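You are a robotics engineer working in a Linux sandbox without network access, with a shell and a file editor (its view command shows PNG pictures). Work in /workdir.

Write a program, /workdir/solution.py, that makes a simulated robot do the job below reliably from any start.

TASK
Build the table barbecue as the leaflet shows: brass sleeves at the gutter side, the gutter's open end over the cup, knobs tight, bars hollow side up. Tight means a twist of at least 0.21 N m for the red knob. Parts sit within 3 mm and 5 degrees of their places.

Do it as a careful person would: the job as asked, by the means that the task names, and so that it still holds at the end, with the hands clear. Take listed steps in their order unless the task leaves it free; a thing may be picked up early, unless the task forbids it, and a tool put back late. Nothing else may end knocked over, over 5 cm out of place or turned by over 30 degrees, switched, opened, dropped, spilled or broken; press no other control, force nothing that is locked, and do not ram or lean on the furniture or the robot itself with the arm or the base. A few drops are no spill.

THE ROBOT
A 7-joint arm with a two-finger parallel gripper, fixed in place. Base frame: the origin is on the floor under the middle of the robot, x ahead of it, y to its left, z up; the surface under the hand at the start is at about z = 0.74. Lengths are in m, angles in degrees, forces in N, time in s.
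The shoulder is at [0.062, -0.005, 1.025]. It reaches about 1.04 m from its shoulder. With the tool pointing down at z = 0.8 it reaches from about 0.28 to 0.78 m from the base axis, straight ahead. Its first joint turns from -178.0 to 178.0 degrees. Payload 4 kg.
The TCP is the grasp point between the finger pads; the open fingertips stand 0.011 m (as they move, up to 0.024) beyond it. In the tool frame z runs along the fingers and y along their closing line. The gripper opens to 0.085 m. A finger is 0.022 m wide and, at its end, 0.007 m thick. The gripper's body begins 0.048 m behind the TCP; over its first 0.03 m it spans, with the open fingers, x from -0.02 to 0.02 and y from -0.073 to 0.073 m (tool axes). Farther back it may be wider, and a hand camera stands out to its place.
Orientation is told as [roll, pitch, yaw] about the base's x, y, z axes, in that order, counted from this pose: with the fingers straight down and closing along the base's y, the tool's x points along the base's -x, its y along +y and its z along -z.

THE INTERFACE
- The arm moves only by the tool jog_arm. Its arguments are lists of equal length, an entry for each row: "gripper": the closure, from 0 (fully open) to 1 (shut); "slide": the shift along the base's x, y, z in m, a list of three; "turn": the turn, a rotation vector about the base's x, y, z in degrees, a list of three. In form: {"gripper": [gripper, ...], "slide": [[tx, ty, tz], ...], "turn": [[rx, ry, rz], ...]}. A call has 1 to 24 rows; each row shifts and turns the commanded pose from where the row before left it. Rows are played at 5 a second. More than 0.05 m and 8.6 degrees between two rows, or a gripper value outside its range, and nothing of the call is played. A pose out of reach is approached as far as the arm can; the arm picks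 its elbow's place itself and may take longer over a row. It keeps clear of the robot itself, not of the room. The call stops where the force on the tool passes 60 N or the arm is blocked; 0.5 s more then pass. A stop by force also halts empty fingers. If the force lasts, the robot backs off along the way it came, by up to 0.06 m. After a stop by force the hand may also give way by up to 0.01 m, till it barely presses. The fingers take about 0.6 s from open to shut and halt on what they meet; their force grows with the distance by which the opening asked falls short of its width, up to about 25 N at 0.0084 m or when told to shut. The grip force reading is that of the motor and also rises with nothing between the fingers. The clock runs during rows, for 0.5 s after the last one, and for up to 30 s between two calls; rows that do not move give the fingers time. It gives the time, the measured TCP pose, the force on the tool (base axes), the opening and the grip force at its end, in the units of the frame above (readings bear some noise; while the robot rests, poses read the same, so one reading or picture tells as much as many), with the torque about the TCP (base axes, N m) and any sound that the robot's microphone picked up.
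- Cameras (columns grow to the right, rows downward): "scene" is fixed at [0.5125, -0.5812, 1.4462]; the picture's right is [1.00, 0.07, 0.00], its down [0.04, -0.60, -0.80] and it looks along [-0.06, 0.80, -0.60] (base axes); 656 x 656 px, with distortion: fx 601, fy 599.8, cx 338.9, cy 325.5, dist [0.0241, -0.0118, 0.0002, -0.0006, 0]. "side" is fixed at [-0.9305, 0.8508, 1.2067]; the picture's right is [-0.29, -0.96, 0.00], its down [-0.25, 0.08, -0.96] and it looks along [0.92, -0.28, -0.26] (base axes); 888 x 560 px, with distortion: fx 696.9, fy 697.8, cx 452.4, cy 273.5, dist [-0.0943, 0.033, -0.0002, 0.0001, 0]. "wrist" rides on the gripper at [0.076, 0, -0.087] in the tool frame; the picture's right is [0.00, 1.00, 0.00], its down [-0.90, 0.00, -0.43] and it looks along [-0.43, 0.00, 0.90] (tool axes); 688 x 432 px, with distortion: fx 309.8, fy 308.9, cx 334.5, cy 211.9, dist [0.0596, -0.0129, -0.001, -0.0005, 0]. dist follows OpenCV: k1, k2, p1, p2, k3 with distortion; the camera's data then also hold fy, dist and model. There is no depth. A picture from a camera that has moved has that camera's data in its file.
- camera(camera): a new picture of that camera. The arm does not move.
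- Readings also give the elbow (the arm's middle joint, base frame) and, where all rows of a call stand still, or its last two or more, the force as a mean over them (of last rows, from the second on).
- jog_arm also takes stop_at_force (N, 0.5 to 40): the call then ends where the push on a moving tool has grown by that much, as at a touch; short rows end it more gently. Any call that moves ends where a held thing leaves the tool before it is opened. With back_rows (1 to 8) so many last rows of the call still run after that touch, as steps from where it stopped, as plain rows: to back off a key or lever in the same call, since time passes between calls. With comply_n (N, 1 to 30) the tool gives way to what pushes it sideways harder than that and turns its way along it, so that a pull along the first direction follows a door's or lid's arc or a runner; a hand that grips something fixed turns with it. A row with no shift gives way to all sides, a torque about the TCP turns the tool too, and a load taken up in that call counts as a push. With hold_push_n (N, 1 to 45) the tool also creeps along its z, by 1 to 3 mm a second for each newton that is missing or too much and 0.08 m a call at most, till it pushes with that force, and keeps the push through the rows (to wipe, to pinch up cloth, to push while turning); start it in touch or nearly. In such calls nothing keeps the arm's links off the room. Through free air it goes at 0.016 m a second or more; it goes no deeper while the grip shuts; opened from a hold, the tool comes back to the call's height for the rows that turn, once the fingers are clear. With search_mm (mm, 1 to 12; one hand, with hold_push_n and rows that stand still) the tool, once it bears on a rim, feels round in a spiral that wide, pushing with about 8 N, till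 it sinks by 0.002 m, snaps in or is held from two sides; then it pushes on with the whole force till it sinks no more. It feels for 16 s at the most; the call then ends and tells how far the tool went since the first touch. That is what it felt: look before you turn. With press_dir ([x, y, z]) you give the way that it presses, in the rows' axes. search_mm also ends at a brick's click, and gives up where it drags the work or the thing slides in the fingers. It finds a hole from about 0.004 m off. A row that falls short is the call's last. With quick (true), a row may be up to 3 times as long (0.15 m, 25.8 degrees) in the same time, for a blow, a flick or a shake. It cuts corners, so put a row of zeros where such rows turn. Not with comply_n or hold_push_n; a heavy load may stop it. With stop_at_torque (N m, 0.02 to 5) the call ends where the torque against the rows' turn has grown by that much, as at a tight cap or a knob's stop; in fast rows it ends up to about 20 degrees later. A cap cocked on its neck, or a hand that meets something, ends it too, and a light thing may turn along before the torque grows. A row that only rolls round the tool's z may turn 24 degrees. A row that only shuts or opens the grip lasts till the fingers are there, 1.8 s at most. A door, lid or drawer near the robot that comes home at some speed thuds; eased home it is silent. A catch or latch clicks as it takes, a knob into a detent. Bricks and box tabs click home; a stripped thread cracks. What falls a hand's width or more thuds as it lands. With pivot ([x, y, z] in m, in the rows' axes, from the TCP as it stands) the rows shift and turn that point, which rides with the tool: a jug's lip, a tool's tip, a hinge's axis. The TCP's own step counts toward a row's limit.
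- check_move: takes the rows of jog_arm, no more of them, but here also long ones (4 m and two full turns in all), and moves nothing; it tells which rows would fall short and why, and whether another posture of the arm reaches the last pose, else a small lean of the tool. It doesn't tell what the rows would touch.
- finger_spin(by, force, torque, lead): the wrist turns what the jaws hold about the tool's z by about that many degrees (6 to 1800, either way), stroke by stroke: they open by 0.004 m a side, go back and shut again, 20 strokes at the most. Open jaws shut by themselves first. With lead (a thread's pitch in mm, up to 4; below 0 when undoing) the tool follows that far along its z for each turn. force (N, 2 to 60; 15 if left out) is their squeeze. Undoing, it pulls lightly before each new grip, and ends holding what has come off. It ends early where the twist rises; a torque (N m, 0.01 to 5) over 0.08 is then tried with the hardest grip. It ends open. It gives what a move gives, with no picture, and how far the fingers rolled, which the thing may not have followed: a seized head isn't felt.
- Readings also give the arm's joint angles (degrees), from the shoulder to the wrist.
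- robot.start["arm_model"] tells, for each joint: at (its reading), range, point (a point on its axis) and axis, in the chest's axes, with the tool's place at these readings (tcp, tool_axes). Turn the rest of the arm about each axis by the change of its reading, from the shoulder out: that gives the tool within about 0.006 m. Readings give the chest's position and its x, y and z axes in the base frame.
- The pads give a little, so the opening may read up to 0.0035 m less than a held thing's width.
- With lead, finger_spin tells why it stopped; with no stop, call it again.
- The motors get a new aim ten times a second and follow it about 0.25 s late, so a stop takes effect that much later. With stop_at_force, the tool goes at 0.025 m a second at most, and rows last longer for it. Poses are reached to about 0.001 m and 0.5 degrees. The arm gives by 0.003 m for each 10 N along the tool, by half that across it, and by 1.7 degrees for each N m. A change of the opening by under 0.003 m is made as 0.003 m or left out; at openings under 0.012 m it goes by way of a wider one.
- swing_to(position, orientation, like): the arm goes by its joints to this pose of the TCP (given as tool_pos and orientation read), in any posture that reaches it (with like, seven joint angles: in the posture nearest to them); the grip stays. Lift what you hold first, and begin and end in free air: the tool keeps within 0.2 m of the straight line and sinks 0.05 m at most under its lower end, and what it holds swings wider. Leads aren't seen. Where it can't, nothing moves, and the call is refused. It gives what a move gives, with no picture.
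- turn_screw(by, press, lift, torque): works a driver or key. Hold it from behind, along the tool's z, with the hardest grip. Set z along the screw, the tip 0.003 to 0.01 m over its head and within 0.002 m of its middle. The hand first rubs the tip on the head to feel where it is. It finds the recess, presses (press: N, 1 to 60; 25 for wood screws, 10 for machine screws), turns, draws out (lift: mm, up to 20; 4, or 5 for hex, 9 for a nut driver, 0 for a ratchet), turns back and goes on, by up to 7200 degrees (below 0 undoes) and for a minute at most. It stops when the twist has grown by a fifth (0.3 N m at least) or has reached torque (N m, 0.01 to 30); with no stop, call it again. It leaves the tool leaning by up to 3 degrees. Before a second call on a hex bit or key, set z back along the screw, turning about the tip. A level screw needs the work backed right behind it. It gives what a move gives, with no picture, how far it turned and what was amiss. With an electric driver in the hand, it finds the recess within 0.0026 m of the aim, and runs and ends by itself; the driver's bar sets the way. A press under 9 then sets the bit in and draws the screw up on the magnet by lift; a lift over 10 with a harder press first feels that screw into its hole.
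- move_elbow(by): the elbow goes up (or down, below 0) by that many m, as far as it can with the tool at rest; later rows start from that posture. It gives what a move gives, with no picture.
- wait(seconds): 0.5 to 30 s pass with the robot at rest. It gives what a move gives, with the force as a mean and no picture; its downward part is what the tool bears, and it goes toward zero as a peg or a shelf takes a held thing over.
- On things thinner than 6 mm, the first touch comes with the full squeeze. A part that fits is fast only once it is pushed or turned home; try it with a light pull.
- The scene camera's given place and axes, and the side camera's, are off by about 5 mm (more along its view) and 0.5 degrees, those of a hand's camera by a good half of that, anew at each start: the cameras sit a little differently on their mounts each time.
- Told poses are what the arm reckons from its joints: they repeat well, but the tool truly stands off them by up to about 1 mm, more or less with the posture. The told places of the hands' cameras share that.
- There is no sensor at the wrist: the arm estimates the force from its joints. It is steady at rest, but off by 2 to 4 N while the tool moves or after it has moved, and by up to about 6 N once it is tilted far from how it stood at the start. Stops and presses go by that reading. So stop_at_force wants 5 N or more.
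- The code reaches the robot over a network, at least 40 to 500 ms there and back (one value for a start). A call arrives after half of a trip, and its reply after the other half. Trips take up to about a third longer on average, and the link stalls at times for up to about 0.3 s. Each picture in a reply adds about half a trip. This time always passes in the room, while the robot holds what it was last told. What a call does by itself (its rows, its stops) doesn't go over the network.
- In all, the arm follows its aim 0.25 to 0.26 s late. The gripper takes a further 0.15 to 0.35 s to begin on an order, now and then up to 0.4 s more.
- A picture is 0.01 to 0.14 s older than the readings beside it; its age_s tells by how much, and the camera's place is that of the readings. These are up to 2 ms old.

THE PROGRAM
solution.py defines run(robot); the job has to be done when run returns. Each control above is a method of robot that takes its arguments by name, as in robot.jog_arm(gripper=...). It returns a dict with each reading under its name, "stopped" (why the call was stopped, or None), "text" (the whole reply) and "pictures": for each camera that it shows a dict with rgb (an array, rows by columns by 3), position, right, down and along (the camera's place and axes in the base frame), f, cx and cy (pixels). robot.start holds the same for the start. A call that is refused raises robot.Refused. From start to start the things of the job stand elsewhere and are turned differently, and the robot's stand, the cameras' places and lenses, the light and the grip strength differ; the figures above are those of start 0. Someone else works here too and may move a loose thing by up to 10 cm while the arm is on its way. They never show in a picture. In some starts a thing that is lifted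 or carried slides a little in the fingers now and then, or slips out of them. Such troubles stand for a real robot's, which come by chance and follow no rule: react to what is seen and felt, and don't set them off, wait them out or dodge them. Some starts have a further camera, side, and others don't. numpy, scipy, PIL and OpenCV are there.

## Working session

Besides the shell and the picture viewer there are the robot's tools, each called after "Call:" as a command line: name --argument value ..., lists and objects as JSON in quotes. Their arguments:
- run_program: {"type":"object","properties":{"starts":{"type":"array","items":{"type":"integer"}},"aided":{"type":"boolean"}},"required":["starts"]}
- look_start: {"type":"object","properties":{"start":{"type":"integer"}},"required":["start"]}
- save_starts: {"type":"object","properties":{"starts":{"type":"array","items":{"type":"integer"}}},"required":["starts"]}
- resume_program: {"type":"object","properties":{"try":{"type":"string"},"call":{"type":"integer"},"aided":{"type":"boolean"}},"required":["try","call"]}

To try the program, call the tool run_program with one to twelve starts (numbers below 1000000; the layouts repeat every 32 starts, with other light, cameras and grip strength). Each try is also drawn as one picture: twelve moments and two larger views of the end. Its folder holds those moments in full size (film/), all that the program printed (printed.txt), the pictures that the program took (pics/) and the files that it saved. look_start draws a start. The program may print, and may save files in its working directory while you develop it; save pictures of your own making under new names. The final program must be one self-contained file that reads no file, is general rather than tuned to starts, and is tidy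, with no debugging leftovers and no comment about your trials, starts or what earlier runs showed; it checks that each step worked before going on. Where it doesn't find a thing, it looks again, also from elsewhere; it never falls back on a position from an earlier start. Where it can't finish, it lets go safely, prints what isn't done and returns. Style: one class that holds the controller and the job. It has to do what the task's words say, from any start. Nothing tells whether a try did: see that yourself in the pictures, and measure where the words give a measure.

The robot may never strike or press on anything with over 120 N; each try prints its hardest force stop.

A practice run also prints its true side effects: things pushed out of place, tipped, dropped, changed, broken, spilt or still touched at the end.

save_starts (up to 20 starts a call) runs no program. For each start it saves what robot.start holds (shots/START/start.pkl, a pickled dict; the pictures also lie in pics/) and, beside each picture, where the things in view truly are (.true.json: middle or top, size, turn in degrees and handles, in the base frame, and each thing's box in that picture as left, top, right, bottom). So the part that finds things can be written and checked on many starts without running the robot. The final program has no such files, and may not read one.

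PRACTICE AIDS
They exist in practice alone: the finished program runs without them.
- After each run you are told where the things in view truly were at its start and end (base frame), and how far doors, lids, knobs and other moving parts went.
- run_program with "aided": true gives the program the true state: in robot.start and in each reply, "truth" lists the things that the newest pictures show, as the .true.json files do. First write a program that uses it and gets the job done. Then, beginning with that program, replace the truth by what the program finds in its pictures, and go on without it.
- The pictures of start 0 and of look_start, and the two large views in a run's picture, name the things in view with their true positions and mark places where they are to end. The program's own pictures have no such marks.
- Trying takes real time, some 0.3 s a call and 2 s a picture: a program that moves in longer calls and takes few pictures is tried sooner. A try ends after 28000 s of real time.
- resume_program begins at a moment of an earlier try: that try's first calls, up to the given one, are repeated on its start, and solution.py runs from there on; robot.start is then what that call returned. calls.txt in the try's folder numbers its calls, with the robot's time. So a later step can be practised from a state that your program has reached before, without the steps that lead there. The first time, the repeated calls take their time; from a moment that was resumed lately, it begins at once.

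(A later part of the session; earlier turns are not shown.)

```bash
cd /workdir && cat src/00_head.py src/10_shapes.py src/15_models.py
```

```text
"""Builds the table barbecue as its leaflet shows."""
import math
from types import SimpleNamespace as Obj

import cv2
import numpy as np
from scipy.spatial import ConvexHull
from scipy.spatial.transform import Rotation as Rot

MM = 0.001
DEG = math.pi / 180
UP = np.array([0.0, 0.0, 1.0])
TABLE = 0.74
MOUNT_SPREAD = (3 * MM, 3 * MM, 6 * MM) + (0.4 * DEG,) * 3
FINGERS_DOWN = np.diag([-1.0, 1.0, -1.0])
FULL_OPENING = 0.085
HAND_LENGTH = 0.3095
STRETCH = (0.26, 0.725)
WRIST_TURN = 150 * DEG
CELL = 2.5 * MM

# Colours as log(red / green) and log(green / blue), counted from the table's wood, with their spread.
TINTS = {'wood': ((0.0, 0.0), 0.045), 'grey': ((-0.19, -0.35), 0.09), 'clay': ((0.16, -0.08), 0.045),
         'red': ((0.7, -0.3), 0.17), 'copper': ((0.27, 0.18), 0.1), 'brass': ((0.03, 0.32), 0.1)}

# For each kind: how many there are, its colour, its footprint, two heights at which it fills that footprint,
# how far over its foot the fingertips stay (all in mm), and the pitch of the hand that suits it (degrees).
KINDS = {
    'base': Obj(count=1, tint='grey', size=(300, 190), levels=(22, 46), round=False),
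    'brick': Obj(count=2, tint='clay', size=(200, 55), levels=(2, 20), round=False, tips=7, pitch=20),
    'gutter': Obj(count=1, tint='copper', size=(250, 26), levels=(8, 18), round=False, tips=5, pitch=20),
    'bar': Obj(count=6, tint='grey', size=(230, 24), levels=(15, 21), round=False, tips=9, pitch=20),
    'rail': Obj(count=2, tint='grey', size=(300, 18), levels=(3, 11), round=False, tips=2.5, pitch=10),
    'knob': Obj(count=4, tint='red', size=(28, 28), levels=(7, 20), round=True, tips=4, pitch=10),
    'cup': Obj(count=1, tint='grey', size=(35, 35), levels=(32, 34), round=True, tips=11, pitch=10),
    'brass sleeve': Obj(count=2, tint='brass', size=(21, 21), levels=(5, 20), round=True, tips=4, pitch=10),
    'black sleeve': Obj(count=2, tint='grey', size=(21, 21), levels=(5, 30), round=True, tips=9, pitch=10)}

# For the round kinds: the height of their middle (mm), and the tilts (degrees) at which they can come to rest.
WAISTS = {'knob': 14.3, 'cup': 17, 'brass sleeve': 11, 'black sleeve': 16}
TILTS = {'knob': (0, 51, 90, 180), 'cup': (0, 90), 'brass sleeve': (0, 90), 'black sleeve': (0, 90)}

# The leaflet's steps. Places are in mm in the base's frame: x towards the cup's end, y away from the gutter's side.
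# Each has the height over it at which the part meets what holds it.
STEPS = ([('brick', (0, y, 24.3), 5) for y in (40.4, -40.4)]
         + [('cup', (131.6, -120, 9), 6.5), ('gutter', (0, -116, 50), 6)]
         + [('brass sleeve', (x, -80, 50), 48) for x in (-135, 135)]
         + [('black sleeve', (x, 80, 50), 58) for x in (-135, 135)]
         + [('rail', (0, 80, 82), 26), ('rail', (0, -80, 72), 26)]
         + [('knob', (x, y, z), 10) for y, z in ((80, 98), (-80, 88)) for x in (-135, 135)]
         + [('bar', (x, 0, 79.3), 9) for x in range(-100, 101, 40)])
BAR_SLOPE = math.atan2(10, 160)
ON_POSTS = ('brass sleeve', 'black sleeve', 'rail', 'knob')
MOST_ROLL = {'brick': 10, 'rail': 20}
THREAD_LEAD = 1.25 * MM / (2 * math.pi)
THREAD_LENGTH = 8 * MM
RIDGE = 30 * DEG
TIGHT = 0.21
KNOB_GRIP = 27
KNOB_ROOM = 0.04


def wrap(angle):
    return (angle + math.pi) % (2 * math.pi) - math.pi


class Barbecue:
    """The controller and the job."""

    def __init__(self, robot):
        self.robot = robot
        start = robot.start
        model = start['arm_model']
        self.shoulder = np.array(start['chest position']) + [model['point'][0][0], model['point'][0][1], 0]
        self.aim, self.bias, self.sightings = None, np.zeros(3), []
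        self.note(start)
        self.closure = 0.0
        self.mount, self.mount_error = np.eye(4), np.eye(4)
        self.mount = np.linalg.inv(self.tool) @ self.view_of(start['pictures']['wrist']).told
        self.hands, self.wood = {}, {}
        self.make_shapes()
        self.base = self.leaflet = self.table = None
        self.parts, self.held = [], None
        self.steps = [Obj(number=number, kind=kind, local=self.place_pose(kind, place), entry=entry * MM,
                          listed=True, slack=False) for number, (kind, place, entry) in enumerate(STEPS, 1)]

    trace = False  # dev
    def tell(self, kind): pass  # dev
    def after(self, step, done): pass  # dev

    def log(self, *words):  # dev
        text = ' '.join('%.3f' % w if isinstance(w, (float, np.floating)) else str(w) for w in words)  # dev
        open('log.txt', 'a').write('%6.1f %s\n' % (self.state['time'], text))  # dev
  # dev
    def show(self, T, frame=None):  # dev
        frame = frame if frame is not None else self.base.pose if self.base is not None else np.eye(4)  # dev
        L = np.linalg.inv(frame) @ T  # dev
        return '[%.1f %.1f %.1f | %.2f %.2f %.2f]' % (*L[:3, 3] / MM, *Rot.from_matrix(L[:3, :3]).as_euler('xyz', degrees=True))  # dev

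    # ------------------------------------------------------------------ shapes

    @staticmethod
    def pose(position=(0, 0, 0), yaw=0.0, turn=None):
        """A 4 x 4 pose from a position and either a yaw (rad) or a rotation matrix."""
        T = np.eye(4)
        T[:3, :3] = Rot.from_euler('z', yaw).as_matrix() if turn is None else turn
        T[:3, 3] = position
        return T

    @staticmethod
    def apply(T, points):
        return np.asarray(points, float) @ T[:3, :3].T + T[:3, 3]

    @staticmethod
    def yaw_of(T):
        return math.atan2(T[1, 0], T[0, 0])

    @staticmethod
    def angle_between(A, B):
        """The angle (degrees) between the rotations of two poses."""
        return math.degrees(Rot.from_matrix(A[:3, :3] @ B[:3, :3].T).magnitude())

    @staticmethod
    def prism(axis, outline, start, end):
        """A convex outline (mm, in the two other axes) drawn out along an axis."""
        outline = np.array(outline, float)
        ends = [np.insert(outline, axis, a, axis=1) * MM for a in (start, end)]
        edges = list(zip(*ends))
        for ring in ends:
            edges += zip(ring, np.roll(ring, 1, axis=0))
        corners = np.vstack(ends)
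        planes = np.unique(ConvexHull(corners).equations.round(7), axis=0)
        return Obj(corners=corners, planes=planes, edges=edges, rod=None)

    def box(self, x0, x1, y0, y1, z0, z1):
        return self.prism(2, [(x0, y0), (x1, y0), (x1, y1), (x0, y1)], z0, z1)

    def rod(self, x, y, radius, z0, z1):
        """An upright cylinder (mm)."""
        a = np.arange(20) * math.pi / 10
        solid = self.prism(2, np.c_[x + radius * np.cos(a), y + radius * np.sin(a)], z0, z1)
        solid.edges, solid.rod = [], np.array([x, y, radius, z0, z1]) * MM
        return solid

    def shape(self, solids, rings=(), step=3.0, filler=()):
        """Samples the creases and rims of a union of solids.

        Rings (x, y, radius, z) are the rims of holes; filler solids take up room but show no edges.
        """
        rods = [s.rod for s in solids if s.rod is not None]
        points, tangents, lines = [], [], []
        for a, b in (edge for s in solids for edge in s.edges):
            length = np.linalg.norm(b - a)
            n = max(1, round(length / (step * MM)))
            points.append(a + np.outer((np.arange(n) + 0.5) / n, b - a))
            tangents.append(np.tile((b - a) / length, (n, 1)))
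        circles = [(x, y, r, z) for x, y, r, z0, z1 in rods for z in (z0, z1)]
        for x, y, r, z in circles + [np.array(ring) * MM for ring in rings]:
            n = max(16, round(2 * math.pi * r / (step * MM)))
            a = np.arange(n) * 2 * math.pi / n
            points.append(np.c_[x + r * np.cos(a), y + r * np.sin(a), np.full(n, z)])
            tangents.append(np.c_[-np.sin(a), np.cos(a), np.zeros(n)])
        lines = np.concatenate([np.full(len(p), i) for i, p in enumerate(points)])
        points, tangents = np.vstack(points), np.vstack(tangents)
        keep = self.is_crease(solids, points, tangents) | (lines > lines.max() - len(circles) - len(rings))
        solids = solids + list(filler)
        corners = np.vstack([s.corners for s in solids])
        low, high = corners.min(0), corners.max(0)
        return Obj(solids=solids, rods=rods, step=step * MM, points=points[keep], tangents=tangents[keep],
                   lines=lines[keep], low=low, high=high, skin=np.vstack([points, corners]),
                   hull=solids if len(solids) < 3 else [self.box(*np.c_[low, high].ravel() / MM)])

    @staticmethod
    def is_crease(solids, points, tangents):
        """False for samples that lie inside the union or on a flat joint of two solids."""
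        u = np.cross(tangents, [0.31, 0.57, 0.76])
        u /= np.linalg.norm(u, axis=1, keepdims=True)
        a = np.arange(24) * math.pi / 12
        around = points[:, None] + 0.3 * MM * (u[:, None] * np.cos(a)[:, None]
                                               + np.cross(tangents, u)[:, None] * np.sin(a)[:, None])
        inside = np.zeros(around.shape[:2], bool)
        for s in solids:
            inside |= (around @ s.planes[:, :3].T + s.planes[:, 3]).max(-1) < 1e-6
        count = inside.sum(1)
        return (count < 11) | ((count > 13) & (count < 22))

    @staticmethod
    def hidden(solids, points, eye):
        """True where a solid lies between a point and the eye (all in one frame)."""
        out = np.zeros(len(points), bool)
        rays = eye - points
        first = 0.3 * MM / np.linalg.norm(rays, axis=1)
        for s in solids:
            height = points @ s.planes[:, :3].T + s.planes[:, 3] + 0.15 * MM
            slope = rays @ s.planes[:, :3].T
            slope[np.abs(slope) < 1e-12] = 1e-12
            t = -height / slope
            enter = np.maximum(np.where(slope < 0, t, 0).max(1), first)
            out |= enter < np.where(slope > 0, t, 1).min(1)
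        return out

    def contour(self, shape, eye):
        """The edge samples of a shape that an eye (in the shape's frame) sees, with the rods' flanks."""
        points, tangents, lines = [shape.points], [shape.tangents], [shape.lines]
        for x, y, r, z0, z1 in shape.rods:
            way = math.atan2(eye[1] - y, eye[0] - x)
            far = math.hypot(eye[0] - x, eye[1] - y)
            if far > 1.2 * r:
                z = np.arange(z0 + shape.step / 2, z1, shape.step)
                for a in (way - math.acos(r / far), way + math.acos(r / far)):
                    points.append(np.c_[np.full((len(z), 2), (x + r * math.cos(a), y + r * math.sin(a))), z])
                    tangents.append(np.tile(UP, (len(z), 1)))
                    lines.append(np.full(len(z), -1))
        points, tangents, lines = np.vstack(points), np.vstack(tangents), np.concatenate(lines)
        seen = ~self.hidden(shape.solids, points, eye)
        return points[seen], tangents[seen], lines[seen]

    def clearance(self, shape, T, things, table=True):
        """About the least distance (m, 0.02 at most) from a shape at pose T to the table and to things."""
        least = min(0.02, self.apply(T, shape.skin)[:, 2].min() - TABLE) if table else 0.02
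        for thing in things:
            other, between = self.shapes[thing.kind], np.linalg.inv(thing.pose) @ T
            for points, body in ((self.apply(between, shape.skin), other),
                                 (self.apply(np.linalg.inv(between), other.skin), shape)):
                points = points[((points > body.low - 0.02) & (points < body.high + 0.02)).all(1)]
                if not len(points):
                    break
                for s in body.solids:
                    least = min(least, (points @ s.planes[:, :3].T + s.planes[:, 3]).max(1).min())
        return least

    def make_shapes(self):
        """The parts and the base in mm: x runs along a thing, z up from its foot."""
        box, rod, prism = self.box, self.rod, self.prism
        base = [box(-149.8, 149.8, -94.8, 94.8, 20, 25), box(107.4, 156.6, -142.5, -97, 9, 15.5),
                box(107.4, 156.6, -145, -95, 5, 9)]
        rail, bar, gutter = [], [], [box(-125, 125, -10, 10, 6, 8.5), box(-125, -122.5, -10, 10, 6, 20)]
        for s in (-1, 1):
            base += [box(-149.8, 149.8, 92 * s, 94.8 * s, 25, 47.8), box(147 * s, 149.8 * s, -94.8, 94.8, 25, 47.8),
                     box(-101.5, 101.5, 7.4 * s, 11.2 * s, 25, 29.5), box(-101.5, 101.5, 69.5 * s, 73.3 * s, 25, 29.5),
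                     box(65.2 * s, 74.8 * s, -134.8, -94.8, 40.5, 48), box(65.2 * s, 74.8 * s, -132, -100, 48, 55),
                     box(65.2 * s, 74.8 * s, -132, -130, 55, 60.5), box(65.2 * s, 74.8 * s, -102, -100, 55, 60.5)]
            bar += [prism(0, [(0, 5.3), (12 * s, 17.2), (9.5 * s, 18.1), (0, 9)], -115, 115),
                    prism(0, [(12 * s, 17.2), (12 * s, 22), (9.5 * s, 22), (9.5 * s, 18.1)], -115, 115)]
            gutter += [box(-125, 125, 10 * s, 12.9 * s, 6, 20), box(77 * s, 80 * s, -11, 11, 0, 6)]
            rail += [prism(1, [(100 * s, 0), (150 * s, 0), (150 * s, 16), (109 * s, 16), (100 * s, 7)], -9, 9)]
            for t in (-1, 1):
                base += [box(123 * s, 147 * s, 68 * t, 92 * t, 25, 50), rod(135 * s, 80 * t, 3.8, 50, 103 + 5 * t),
                         box(101.5 * s, 105.3 * s, 7.4 * t, 73.3 * t, 25, 29.5)]
                bar += [prism(0, [(0, 0), (11.8 * s, 0), (11.8 * s, 17), (0, 5.3)], 92.8 * t, 96.6 * t)]
        rail += [prism(1, [(x, 0), (x + 40, 0), (x + 40, 7), (x + 31, 16), (x + 9, 16), (x, 7)], -9, 9)
                 for x in range(-100, 100, 40)]
        angle, radius = np.arange(48) * math.pi / 24 + RIDGE / 2, np.tile([14.1, 13.0, 12.85, 13.0], 12)
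        knob = prism(2, np.c_[radius * np.cos(angle), radius * np.sin(angle)], 7, 21.7)
        knob.edges, knob.planes = knob.edges[:48:4] + knob.edges[48:], rod(0, 0, 12.55, 7, 21.7).planes
        self.shapes = {
            'base': self.shape(base, [(131.6, -120, 18.8, 15.5)], 4.0,
                               [box(152 * s, 178 * s, -42, 42, 31, 45) for s in (-1, 1)]),
            'leaflet': self.shape([prism(0, [(0, 1), (139, 263), (139.5, 262.7), (0.5, 0.7)], -210, 210)], step=8.0,
                                  filler=[prism(0, [(3, 1), (139, 255), (200, 1)], -208, 208)]),
            'brick': self.shape([box(-100, 100, -27.3, 27.3, 0.5, 21.6)]),
            'cup': self.shape([rod(0, 0, 17.5, 1, 34)], [(0, 0, 15.8, 34)], 2.0),
            'gutter': self.shape(gutter),
            'brass sleeve': self.shape([rod(0, 0, 10.45, 0, 22)], [(0, 0, 4.4, 22)], 1.5),
            'black sleeve': self.shape([rod(0, 0, 10.45, 0, 32)], [(0, 0, 4.4, 32)], 1.5),
            'rail': self.shape(rail, [(x, 0, 4.65, 16) for x in (-135, 135)]),
            'knob': self.shape([knob, rod(0, 0, 8.7, 0, 7)], [(0, 0, 4.2, 0)], 2.0),
            'bar': self.shape(bar)}

    @staticmethod
    def tip_length(width):
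        """How far the fingertips stand beyond the TCP at an opening."""
        return math.sqrt(0.057 ** 2 - (width / 2 - 0.0057) ** 2) - 0.0329

    def hand_shape(self, width):
        """The hand at an opening, in the tool frame; its cover is what it hides from its own camera."""
        key = round(width / MM)
        if key not in self.hands:
            w, tip = key / 2, self.tip_length(key * MM) / MM
            links = [(11, [(w, tip), (w + 7.5, tip), (w + 16, tip - 36), (w, tip - 39)]),
                     (14, [(w + 3, tip - 38), (w + 19, tip - 32), (w + 44, tip - 58), (w + 3, tip - 62)]),
                     (20, [(w + 3, tip - 50), (w + 18, tip - 50), (22, -100), (7, -100)]),
                     (10, [(w + 28, tip - 48), (w + 42, tip - 50), (80, -100), (30, -100)])]
            solids = [self.prism(0, np.array(outline) * (s, 1), -half, half) for half, outline in links for s in (-1, 1)]
            solids.append(self.box(-20, 20, -40, 40, -100, -53))
            body = [self.rod(0, 0, 43, -250, -85), self.box(55, 108, -20, 20, -125, -72),
                    self.box(-62, -38, -20, 20, -120, -78), self.box(40, 88, -48, 48, -175, -125)]
            self.hands[key] = self.shape(solids + body, step=5.0)
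            self.hands[key].cover = solids
        return self.hands[key]
```

```bash
cd /workdir && cat src/20_camera.py src/30_find.py
```

```text
    # ------------------------------------------------------------------ pictures

    def view_of(self, picture, width=None):
        """Prepares a picture for measuring; width is the grip's opening, given for the wrist camera."""
        u, _, vt = np.linalg.svd(np.array([picture[k] for k in ('right', 'down', 'along')], float).T)
        rgb = np.asarray(picture['rgb'], np.float32)
        smooth = cv2.GaussianBlur(rgb, (0, 0), 0.7)
        told = self.pose(picture['position'], turn=u @ vt)
        return Obj(rgb=smooth, told=told, width=width, shift=np.eye(4),
                   tool=None if width is None else told @ np.linalg.inv(self.mount),
                   focal=np.array([picture['f'], picture.get('fy', picture['f'])]),
                   centre=np.array([picture['cx'], picture['cy']]),
                   dist=np.array(picture.get('dist', np.zeros(5)), float),
                   dx=cv2.Sobel(smooth, -1, 1, 0, ksize=1, scale=0.5),
                   dy=cv2.Sobel(smooth, -1, 0, 1, ksize=1, scale=0.5))

    def eye(self, view):
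        """The camera's pose, with the measured error of its mount."""
        return view.told @ (view.shift if view.tool is None else self.mount_error)

    def project(self, view, points):
        """Pixels of points of the base frame; those behind or far beside the camera get -1000."""
        eye = self.eye(view)
        q = (points - eye[:3, 3]) @ eye[:3, :3]
        depth = np.maximum(q[..., 2], 1e-4)
        x, y = q[..., 0] / depth, q[..., 1] / depth
        k1, k2, p1, p2, k3 = view.dist
        r = x * x + y * y
        s = 1 + r * (k1 + r * (k2 + r * k3))
        uv = np.stack([x * s + 2 * p1 * x * y + p2 * (r + 2 * x * x),
                       y * s + p1 * (r + 2 * y * y) + 2 * p2 * x * y], -1) * view.focal + view.centre
        uv[r > 2.0] = -1000
        return uv

    @staticmethod
    def sample(image, uv, how=cv2.INTER_LINEAR):
        """Values of an image at pixels given as rows x columns x 2."""
        return cv2.remap(image, uv.astype(np.float32), None, how, borderMode=cv2.BORDER_CONSTANT)

    @staticmethod
    def in_frame(view, uv, margin=4):
        h, w = view.rgb.shape[:2]
        return (uv[..., 0] > margin) & (uv[..., 0] < w - 1 - margin) & (uv[..., 1] > margin) & (uv[..., 1] < h - 1 - margin)

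    def covered(self, view, points, things):
        """True for the points that the hand or one of the things hides in a view."""
        eye = self.eye(view)[:3, 3]
        bodies = [(self.shapes[thing.kind], thing.pose) for thing in things]
        bodies = [(shape.hull, shape.solids, T) for shape, T in bodies]
        if view.tool is not None:
            hand = self.hand_shape(view.width)
            bodies.append((hand.hull, hand.cover, view.tool))
        out = np.zeros(len(points), bool)
        for hull, solids, T in bodies:
            back = np.linalg.inv(T)
            local, source = self.apply(back, points), self.apply(back, eye)
            maybe = self.hidden(hull, local, source) & ~out
            if maybe.any():
                out[maybe] = self.hidden(solids, local[maybe], source)
        return out

    def visible_edges(self, view, shape, T, others=()):
        """The edge samples of a shape at pose T that a view shows, with their pixels and normals."""
        eye = self.eye(view)[:3, 3]
        local, tangents, lines = self.contour(shape, self.apply(np.linalg.inv(T), eye))
        points = self.apply(T, local)
        uv = self.project(view, points)
        keep = self.in_frame(view, uv)
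        keep[keep] = ~self.covered(view, points[keep], others)
        along = self.project(view, points + MM * tangents @ T[:3, :3].T) - uv
        size = np.linalg.norm(along, axis=1)
        keep &= size > 0.3 * MM * view.focal[0] / np.linalg.norm(points - eye, axis=1)
        along = along[keep] / size[keep, None]
        return Obj(view=view, local=local[keep], tangents=tangents[keep], lines=lines[keep], uv=uv[keep],
                   normal=np.c_[-along[:, 1], along[:, 0]])

    def match_edges(self, edges, reach):
        """Looks across each expected edge for the picture's edge: its offset (px) and its weight."""
        view, normal = edges.view, edges.normal
        if not len(normal):
            edges.offset = edges.weight = np.zeros(0)
            return edges
        steps = np.arange(-reach - 0.5, reach + 0.51, 0.5)
        uv = edges.uv[:, None] + normal[:, None] * steps[:, None]
        dx, dy = (self.sample(g, uv, cv2.INTER_CUBIC) for g in (view.dx, view.dy))
        nx, ny = normal[:, 0, None, None], normal[:, 1, None, None]
        across = np.linalg.norm(dx * nx + dy * ny, axis=2)
        along = np.linalg.norm(dy * nx - dx * ny, axis=2)
        contrast = across / (self.sample(view.rgb, uv).mean(2) + 40)
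        mid = np.s_[:, 1:-1]
        peak = (across[mid] >= across[:, :-2]) & (across[mid] > across[:, 2:]) & (across[mid] > 1.6 * along[mid])
        weight = peak * np.clip((contrast[mid] - 0.02) / 0.06, 0, 1)
        best = (weight * contrast[mid] ** 0.5 * np.exp(-(steps[1:-1] / reach) ** 2)).argmax(1)
        rows = np.arange(len(best))
        a, b, c = (across[rows, best + k] for k in range(3))
        edges.offset = steps[best + 1] + 0.25 * np.clip((c - a) / np.maximum(2 * b - a - c, 1e-6), -1, 1)
        edges.weight = weight[rows, best]
        return edges

    def edge_slopes(self, edges, points):
        """How many pixels across its edge a sample moves for each metre along the base axes."""
        eye = self.eye(edges.view)
        q = (points - eye[:3, 3]) @ eye[:3, :3]
        n = edges.normal * edges.view.focal / q[:, 2:]
        return np.c_[n, -(n * q[:, :2]).sum(1) / q[:, 2]] @ eye[:3, :3].T

    def nudge(self, twist):
        return self.pose(twist[:3], turn=Rot.from_rotvec(twist[3:]).as_matrix())

    def fit(self, shape, T, views, free, others=(), reaches=(5, 3, 2, 1.5), mount=False, level=False):
        """Moves a shape onto the edges in the views.

        free gives how far it may shift (m) and turn (rad) along its own axes, or with level along the robot's.
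        With mount, the error of the wrist camera's mount is fitted too. Returns the pose and the share of edges found.
        """
        spread = np.r_[np.maximum(free, 1e-7), np.array(MOUNT_SPREAD) if mount else np.full(6, 1e-7)]
        moved = np.zeros(12)
        for reach in reaches:
            found = [self.match_edges(self.visible_edges(v, shape, T, others), reach) for v in views]
            for scale in (0.6, 0.4, 0.3):
                H, g, axes = np.diag(spread ** -2.0), -moved / spread ** 2, np.eye(3) if level else T[:3, :3]
                for e in found:
                    points, eye = self.apply(T, e.local), self.eye(e.view)
                    miss = e.offset + ((e.uv - self.project(e.view, points)) * e.normal).sum(1)
                    slope = self.edge_slopes(e, points)
                    J = np.c_[slope @ axes, np.cross(points - T[:3, 3], slope) @ axes,
                              -slope @ eye[:3, :3], -np.cross(points - eye[:3, 3], slope) @ eye[:3, :3]]
                    w = e.weight / (1 + (miss / (scale * reach)) ** 2) ** 2
                    H += J.T @ (J * w[:, None])
                    g += J.T @ (w * miss)
                step = np.linalg.solve(H, g)
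                moved += step
                T = T @ self.nudge((step[:6].reshape(2, 3) @ axes.T @ T[:3, :3]).ravel())
                if mount:
                    self.mount_error = self.mount_error @ self.nudge(step[6:])
        found = [self.match_edges(self.visible_edges(v, shape, T, others), 1.5) for v in views]
        hits = np.concatenate([e.weight * (np.abs(e.offset) < 1.0) for e in found])
        return Obj(pose=T, seen=len(hits), share=hits.mean() if len(hits) else 0.0, hits=hits,
                   local=np.vstack([e.local for e in found]))

    def ends_match(self, kind, T, views, others=()):
        """How well the edges that run across a long part at pose T suit the views; 0 where none shows."""
        shape = self.shapes[kind]
        across = np.abs(shape.tangents[:, 0]) < 0.5
        ends = Obj(solids=shape.solids, rods=[], points=shape.points[across], tangents=shape.tangents[across],
                   lines=shape.lines[across])
        found = [self.match_edges(self.visible_edges(view, ends, T, others), 2) for view in views]
        return sum((e.weight * np.exp(-e.offset ** 2) - 0.3).sum() for e in found)

    def fit_part(self, kind, T, views, free, others=(), reaches=(8, 5, 3, 2, 1.5), slide=0.0):
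        """Fits a part. A long one is also tried up to slide (m) along itself; a round one keeps its yaw."""
        shape = self.shapes[kind]
        if kind == 'knob':
            fit = max((self.fit(shape, T @ self.pose(yaw=yaw * DEG), views, [*free[:5], 0.2], others, reaches)
                       for yaw in (0, 10, 20)), key=lambda fit: fit.share)
            fit.ridge = self.yaw_of(fit.pose)
            fit.pose = fit.pose @ self.pose(yaw=-self.yaw_of(np.linalg.inv(T) @ fit.pose))
            return fit
        if KINDS[kind].round:
            return self.fit(shape, T, views, [*free[:5], 0], others, reaches)
        if slide:
            T = self.fit(shape, T, views, [0, *free[1:]], others, reaches).pose
            shifts = np.arange(-slide, slide + 0.1 * MM, MM)
            scores = [self.ends_match(kind, T @ self.pose([x, 0, 0]), views, others) - 2 * abs(x) / slide for x in shifts]
            T, reaches = T @ self.pose([shifts[np.argmax(scores)], 0, 0]), reaches[-3:]
        return self.fit(shape, T, views, free, others, reaches)

    # ------------------------------------------------------------------ finding

    def tints(self, view):
        """For each pixel, how likely it is to show each of the TINTS."""
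        if not hasattr(view, 'tints'):
            logs = np.log(view.rgb + 8)
            colour = np.dstack([logs[..., :2] - logs[..., 1:], logs[..., 1]])
            a, c = colour[..., 0], colour[..., 1]
            wood = (view.rgb[..., 0] > 100) & (c > 0.28) & (c < 0.65) & (c - a > 0.05) & (c - a < 0.33)
            camera = view.tool is None
            if wood.mean() > 0.1 or (camera not in self.wood and wood.any()):
                self.wood[camera] = np.median(colour[wood], axis=0)
            colour -= self.wood.get(camera, np.float32([0.25, 0.43, 5.0]))
            odds = {name: (1 + ((colour[..., :2] - np.float32(tint)) ** 2).sum(-1) / (6 * size ** 2)) ** -4 / size ** 2
                    for name, (tint, size) in TINTS.items()}
            dark = np.clip((-colour[..., 2] - 0.6) / 0.3, 0, 1) * (colour[..., 1] < 0.03)
            odds['grey'] += dark * (odds['wood'] + odds['clay'])
            odds['wood'] *= 1 - dark
            odds['clay'] *= 1 - dark
            total = sum(odds.values())
            view.tints = {name: value / total for name, value in odds.items()}
        return view.tints

    def clear_pixels(self, view, things):
        """1 for the pixels that show neither the hand nor one of the things."""
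        key = [thing.pose.tobytes() for thing in things]
        if getattr(view, 'clear_of', None) == key:
            return view.clear
        h, w = view.rgb.shape[:2]
        grid = np.stack(np.meshgrid(np.arange(1.5, w, 4), np.arange(1.5, h, 4)), -1)
        lens = np.array([[view.focal[0], 0, view.centre[0]], [0, view.focal[1], view.centre[1]], [0, 0, 1]])
        rays = cv2.undistortPoints(grid.reshape(-1, 1, 2), lens, view.dist)[:, 0]
        clear = ~self.covered(view, self.apply(self.eye(view), 2 * np.c_[rays, np.ones(len(rays))]), things)
        view.clear = cv2.resize(cv2.erode(clear.reshape(grid.shape[:2]).astype(np.float32), np.ones((3, 3))), (w, h))
        view.clear_of = key
        return view.clear

    def tint_map(self, tint, levels, views, ground, things=()):
        """How much the columns over points of the table show a tint; steep views count most."""
        total, weights = np.zeros(ground.shape[:2], np.float32), np.zeros(ground.shape[:2], np.float32)
        for view in views:
            both = np.dstack([self.tints(view)[tint], self.clear_pixels(view, things)])
            low, high = (self.sample(both, self.project(view, ground + z * MM * UP)) for z in levels)
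            rays = self.eye(view)[:3, 3] - ground
            weight = (np.minimum(low, high)[..., 1] > 0.99) * (rays[..., 2] ** 2 / (rays ** 2).sum(-1)) ** 3
            total += weight * np.minimum(low, high)[..., 0]
            weights += weight
        return total / np.maximum(weights, 1e-4)

    def ground(self, frame, xs, ys, margin=0.0):
        """A grid over the table: its coordinates in a level frame, and its points."""
        X, Y = np.meshgrid(*[np.arange(low - margin, high + margin, CELL) for low, high in (xs, ys)])
        return X, Y, self.apply(frame, np.dstack([X, Y, np.zeros_like(X)]))

    @staticmethod
    def stencil(kind, yaw):
        """A filter that gives 1 for a kind's footprint with bare table around it."""
        length, width = KINDS[kind].size
        n = math.ceil((math.hypot(length, width) / 2 + 16) * MM / CELL)
        X, Y = np.meshgrid(*[np.arange(-n, n + 1) * CELL / MM] * 2)
        x, y = np.abs(X * math.cos(yaw) + Y * math.sin(yaw)), np.abs(Y * math.cos(yaw) - X * math.sin(yaw))
        out = np.hypot(x, y) - width / 2 if length == width else np.maximum(x - length / 2, y - width / 2)
        stress = 1 + 2 * (x > length / 2 - 10)
        inside, band = np.clip(0.5 - out / 2, 0, 1) * stress, np.clip(4 - np.abs(out - 6), 0, 1) * stress
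        return (inside / inside.sum() - band / band.sum()).astype(np.float32)

    def candidates(self, kind, views, frame, xs, ys, count, things=()):
        """The poses within xs and ys (m, in a level frame) where the colours suit a kind of part best."""
        X, Y, ground = self.ground(frame, xs, ys, KINDS[kind].size[0] * MM / 2 + 0.02)
        tint = self.tint_map(KINDS[kind].tint, KINDS[kind].levels, views, ground, things)
        if self.table is not None:
            tint *= self.on_table(ground)
        best, turn = np.full(X.shape, -1.0), np.zeros(X.shape)
        for yaw in [0.0] if KINDS[kind].round else np.arange(0, 180, 2.5) * DEG:
            score = cv2.filter2D(tint, -1, self.stencil(kind, yaw))
            turn[score > best] = yaw
            best = np.maximum(best, score)
        best[(X < xs[0]) | (X > xs[1]) | (Y < ys[0]) | (Y > ys[1])] = -1
        found = []
        while len(found) < count and best.max() > 0.12:
            at = np.unravel_index(best.argmax(), best.shape)
            found.append(Obj(pose=frame @ self.pose([X[at], Y[at], 0], turn[at]), score=best[at]))
            dx, dy, c, s = X - X[at], Y - Y[at], math.cos(turn[at]), math.sin(turn[at])
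            length, width = np.array(KINDS[kind].size) * MM
            best[(np.abs(dx * c + dy * s) < 0.7 * length) & (np.abs(dy * c - dx * s) < 0.7 * width)] = -1
        return found

    def on_table(self, points, margin=0.0):
        local = self.apply(np.linalg.inv(self.table.pose), points)[..., :2]
        return ((local > self.table.bounds[0] + margin) & (local < self.table.bounds[1] - margin)).all(-1)

    def measure_table(self, views):
        """The table's bounds, in a frame that lies where the base now stands."""
        X, Y, ground = self.ground(self.base.pose, (-0.9, 0.9), (-0.5, 0.4))
        wood = self.tint_map('wood', (0, 0), views, ground) > 0.6
        xs, ys = X[0, wood.sum(0) > 30], Y[wood.sum(1) > 60, 0]
        self.table = Obj(pose=self.base.pose, bounds=np.array([[xs.min(), ys.min()], [xs.max(), ys.max()]]))

    def find_leaflet(self, scene, views):
        """The leaflet behind the base, by its outline."""
        shape, free = self.shapes['leaflet'], [0.05, 0.05, 0, 0.01, 0, 0.15]
        starts = [self.base.pose @ self.pose([x, y, 0], yaw * DEG)
                  for x in np.arange(-0.12, 0.13, 0.04) for y in (0.12, 0.155, 0.19) for yaw in (-6, 6)]
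        rough = max((self.fit(shape, T, [scene], free, reaches=(16, 10, 6, 4)) for T in starts), key=lambda f: f.share)
        best = max((self.fit(shape, rough.pose @ self.pose([0, y, 0]), views, free, [self.base], (12, 8, 4, 2))
                    for y in (-0.015, 0, 0.015)), key=lambda f: f.share)
        self.log('leaflet', rough.share, self.show(rough.pose), best.share, best.seen, self.show(best.pose))  # dev
        self.leaflet = Obj(kind='leaflet', pose=best.pose)

    def fit_lying(self, kind, T, views, others, slack=0.005, reaches=(5, 3, 2, 1.5), slide=0.0):
        """Fits a part that rests on something level."""
        if self.tilt_of(kind, T) % 180:
            return self.fit(self.shapes[kind], T, views, [slack, slack, 0, 0, 0, 30 * slack], others, reaches, level=True)
        return self.fit_part(kind, T, views, [slack, slack, 0, 0, 0, 6 * slack], others, reaches, slide)

    def resting(self, kind, tilt):
        """The pose of a round part that rests at a tilt (degrees), with its middle over the origin."""
        T = self.pose(turn=Rot.from_euler('y', tilt, degrees=True).as_matrix())
        if tilt:
            T[:3, 3] = -WAISTS[kind] * MM * T[0, 2], 0, -(self.shapes[kind].skin @ T[2, :3]).min()
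        return T

    @staticmethod
    def tilt_of(kind, T):
        """Which of its resting tilts a part at pose T has."""
        return min(TILTS.get(kind, (0,)), key=lambda tilt: abs(math.cos(tilt * DEG) - T[2, 2]))

    def end_for_end(self, kind, T):
        """The pose of a round part, turned over about its middle."""
        return T @ self.pose(2 * WAISTS[kind] * MM * UP, turn=np.diag([1.0, -1.0, -1.0]))

    def fit_fallen(self, kind, T, views, others):
        """Fits a round part that rests near T, whichever way up."""
        def merit(fit):
            return fit.share + 0.3 * self.boss_shows(kind, fit.pose, views) - 0.05 * bool(self.tilt_of(kind, fit.pose))

        fits = []
        for tilt in TILTS[kind]:
            starts = [T @ self.pose(yaw=yaw * DEG) @ self.resting(kind, tilt) for yaw in range(0, 360, 20 if tilt % 180 else 360)]
            rough = sorted((self.fit_lying(kind, start, views, others, reaches=(7, 4)) for start in starts), key=merit)
            fits.append(max((self.fit_lying(kind, fit.pose, views, others) for fit in rough[-3:]), key=merit))
        self.log('    fallen', kind, ['%.2f %.2f' % (fit.share, self.boss_shows(kind, fit.pose, views)) for fit in fits])  # dev
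        return max(fits, key=merit)

    def boss_shows(self, kind, T, views):
        """How much brass the views show where the boss of a knob at pose T would be in sight."""
        if kind != 'knob':
            return 0.0
        a = np.arange(24) * math.pi / 12
        local = np.vstack([np.c_[r * np.cos(a), r * np.sin(a), np.full(24, z)] for r, z in ((6.5, 0), (8.7, 3))]) * MM
        shown = [0.0]
        for view in views:
            seen = ~self.hidden(self.shapes[kind].solids, local, self.apply(np.linalg.inv(T), self.eye(view)[:3, 3]))
            tint = self.sample(self.tints(view)['brass'], self.project(view, self.apply(T, local))[None])[0]
            shown.append((tint * seen).sum() / 24)
        return max(shown)

    def gutter_way(self, T, views, others):
        """The gutter's pose, turned end for end if its open end shows on the other side."""
        ways = [self.fit_lying('gutter', T @ self.pose(yaw=yaw), views, others, 0.002, (3, 2, 1.5)).pose for yaw in (0, math.pi)]
        self.log('   gutter way', [round(self.ends_match('gutter', way, views, others), 1) for way in ways])  # dev
        return max(ways, key=lambda way: self.ends_match('gutter', way, views, others))

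    def steepest(self, views, T, count):
        """The views that look most steeply at a place and have it in the clear."""
        def rank(view):
            ray = self.eye(view)[:3, 3] - T[:3, 3]
            shown = self.in_frame(view, self.project(view, T[:3, 3][None]), 15)[0]
            return 2 * (shown and not self.covered(view, T[:3, 3][None], [self.leaflet])[0]) + ray[2] / np.linalg.norm(ray)
        return sorted(views, key=rank)[-count:]

    def missing(self, kind):
        return KINDS[kind].count - sum(part.kind == kind for part in self.parts)

    def sight(self, kind, views, xs, ys):
        """Where parts of a kind may be, within xs and ys: a list of (merit, kind, pose)."""
        found, wanted, small = [], self.missing(kind), KINDS[kind].round
        for guess in self.candidates(kind, views, self.table.pose, xs, ys, wanted + 5, self.things()):
            best = self.steepest(views, guess.pose, 3)
            fit = self.fit_lying(kind, guess.pose, best, self.things())
            if small and fit.share < 0.62 and wanted > 0 and fit.seen > 40:
                fit = self.fit_fallen(kind, guess.pose, best, self.things())
            self.log('   ', kind, guess.score, fit.share, fit.seen, self.show(fit.pose))  # dev
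            wanted -= fit.share >= 0.62
            if fit.seen > 40 and fit.share > (0.45 if small and kind != 'knob' else 0.33) and fit.share + guess.score > 0.65:
                found.append((fit.share + guess.score, kind, fit.pose))
        return found

    def find_parts(self, views, xs, ys):
        """Looks within xs and ys (table's frame) for the parts that the list lacks, the long ones first."""
        for small in (False, True):
            found = []
            for kind in list(KINDS)[1:]:
                if KINDS[kind].round == small and self.missing(kind) > 0:
                    found += self.sight(kind, views, xs, ys)
            for _, kind, T in sorted(found, key=lambda entry: -entry[0]):
                if self.missing(kind) > 0 and not any(self.overlap(kind, T, part) for part in self.parts):
                    T = self.gutter_way(T, views, self.things()) if kind == 'gutter' else T
                    self.parts.append(Obj(kind=kind, pose=T, place=None))

    def overlap(self, kind, T, thing):
        """Whether a part at pose T would stand inside a thing."""
        inner, outer = self.shapes[kind], self.shapes[thing.kind]
        spine = np.linspace([inner.low[0], 0, inner.high[2]], [inner.high[0], 0, inner.high[2]], 40) * (0.9, 0, 0.5)
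        spine = self.apply(np.linalg.inv(thing.pose) @ T, spine)
        return ((spine > outer.low) & (spine < outer.high)).all(1).mean() > 0.15

    def things(self, but=None):
        return [self.base, self.leaflet] + [part for part in self.parts if part is not but]
```

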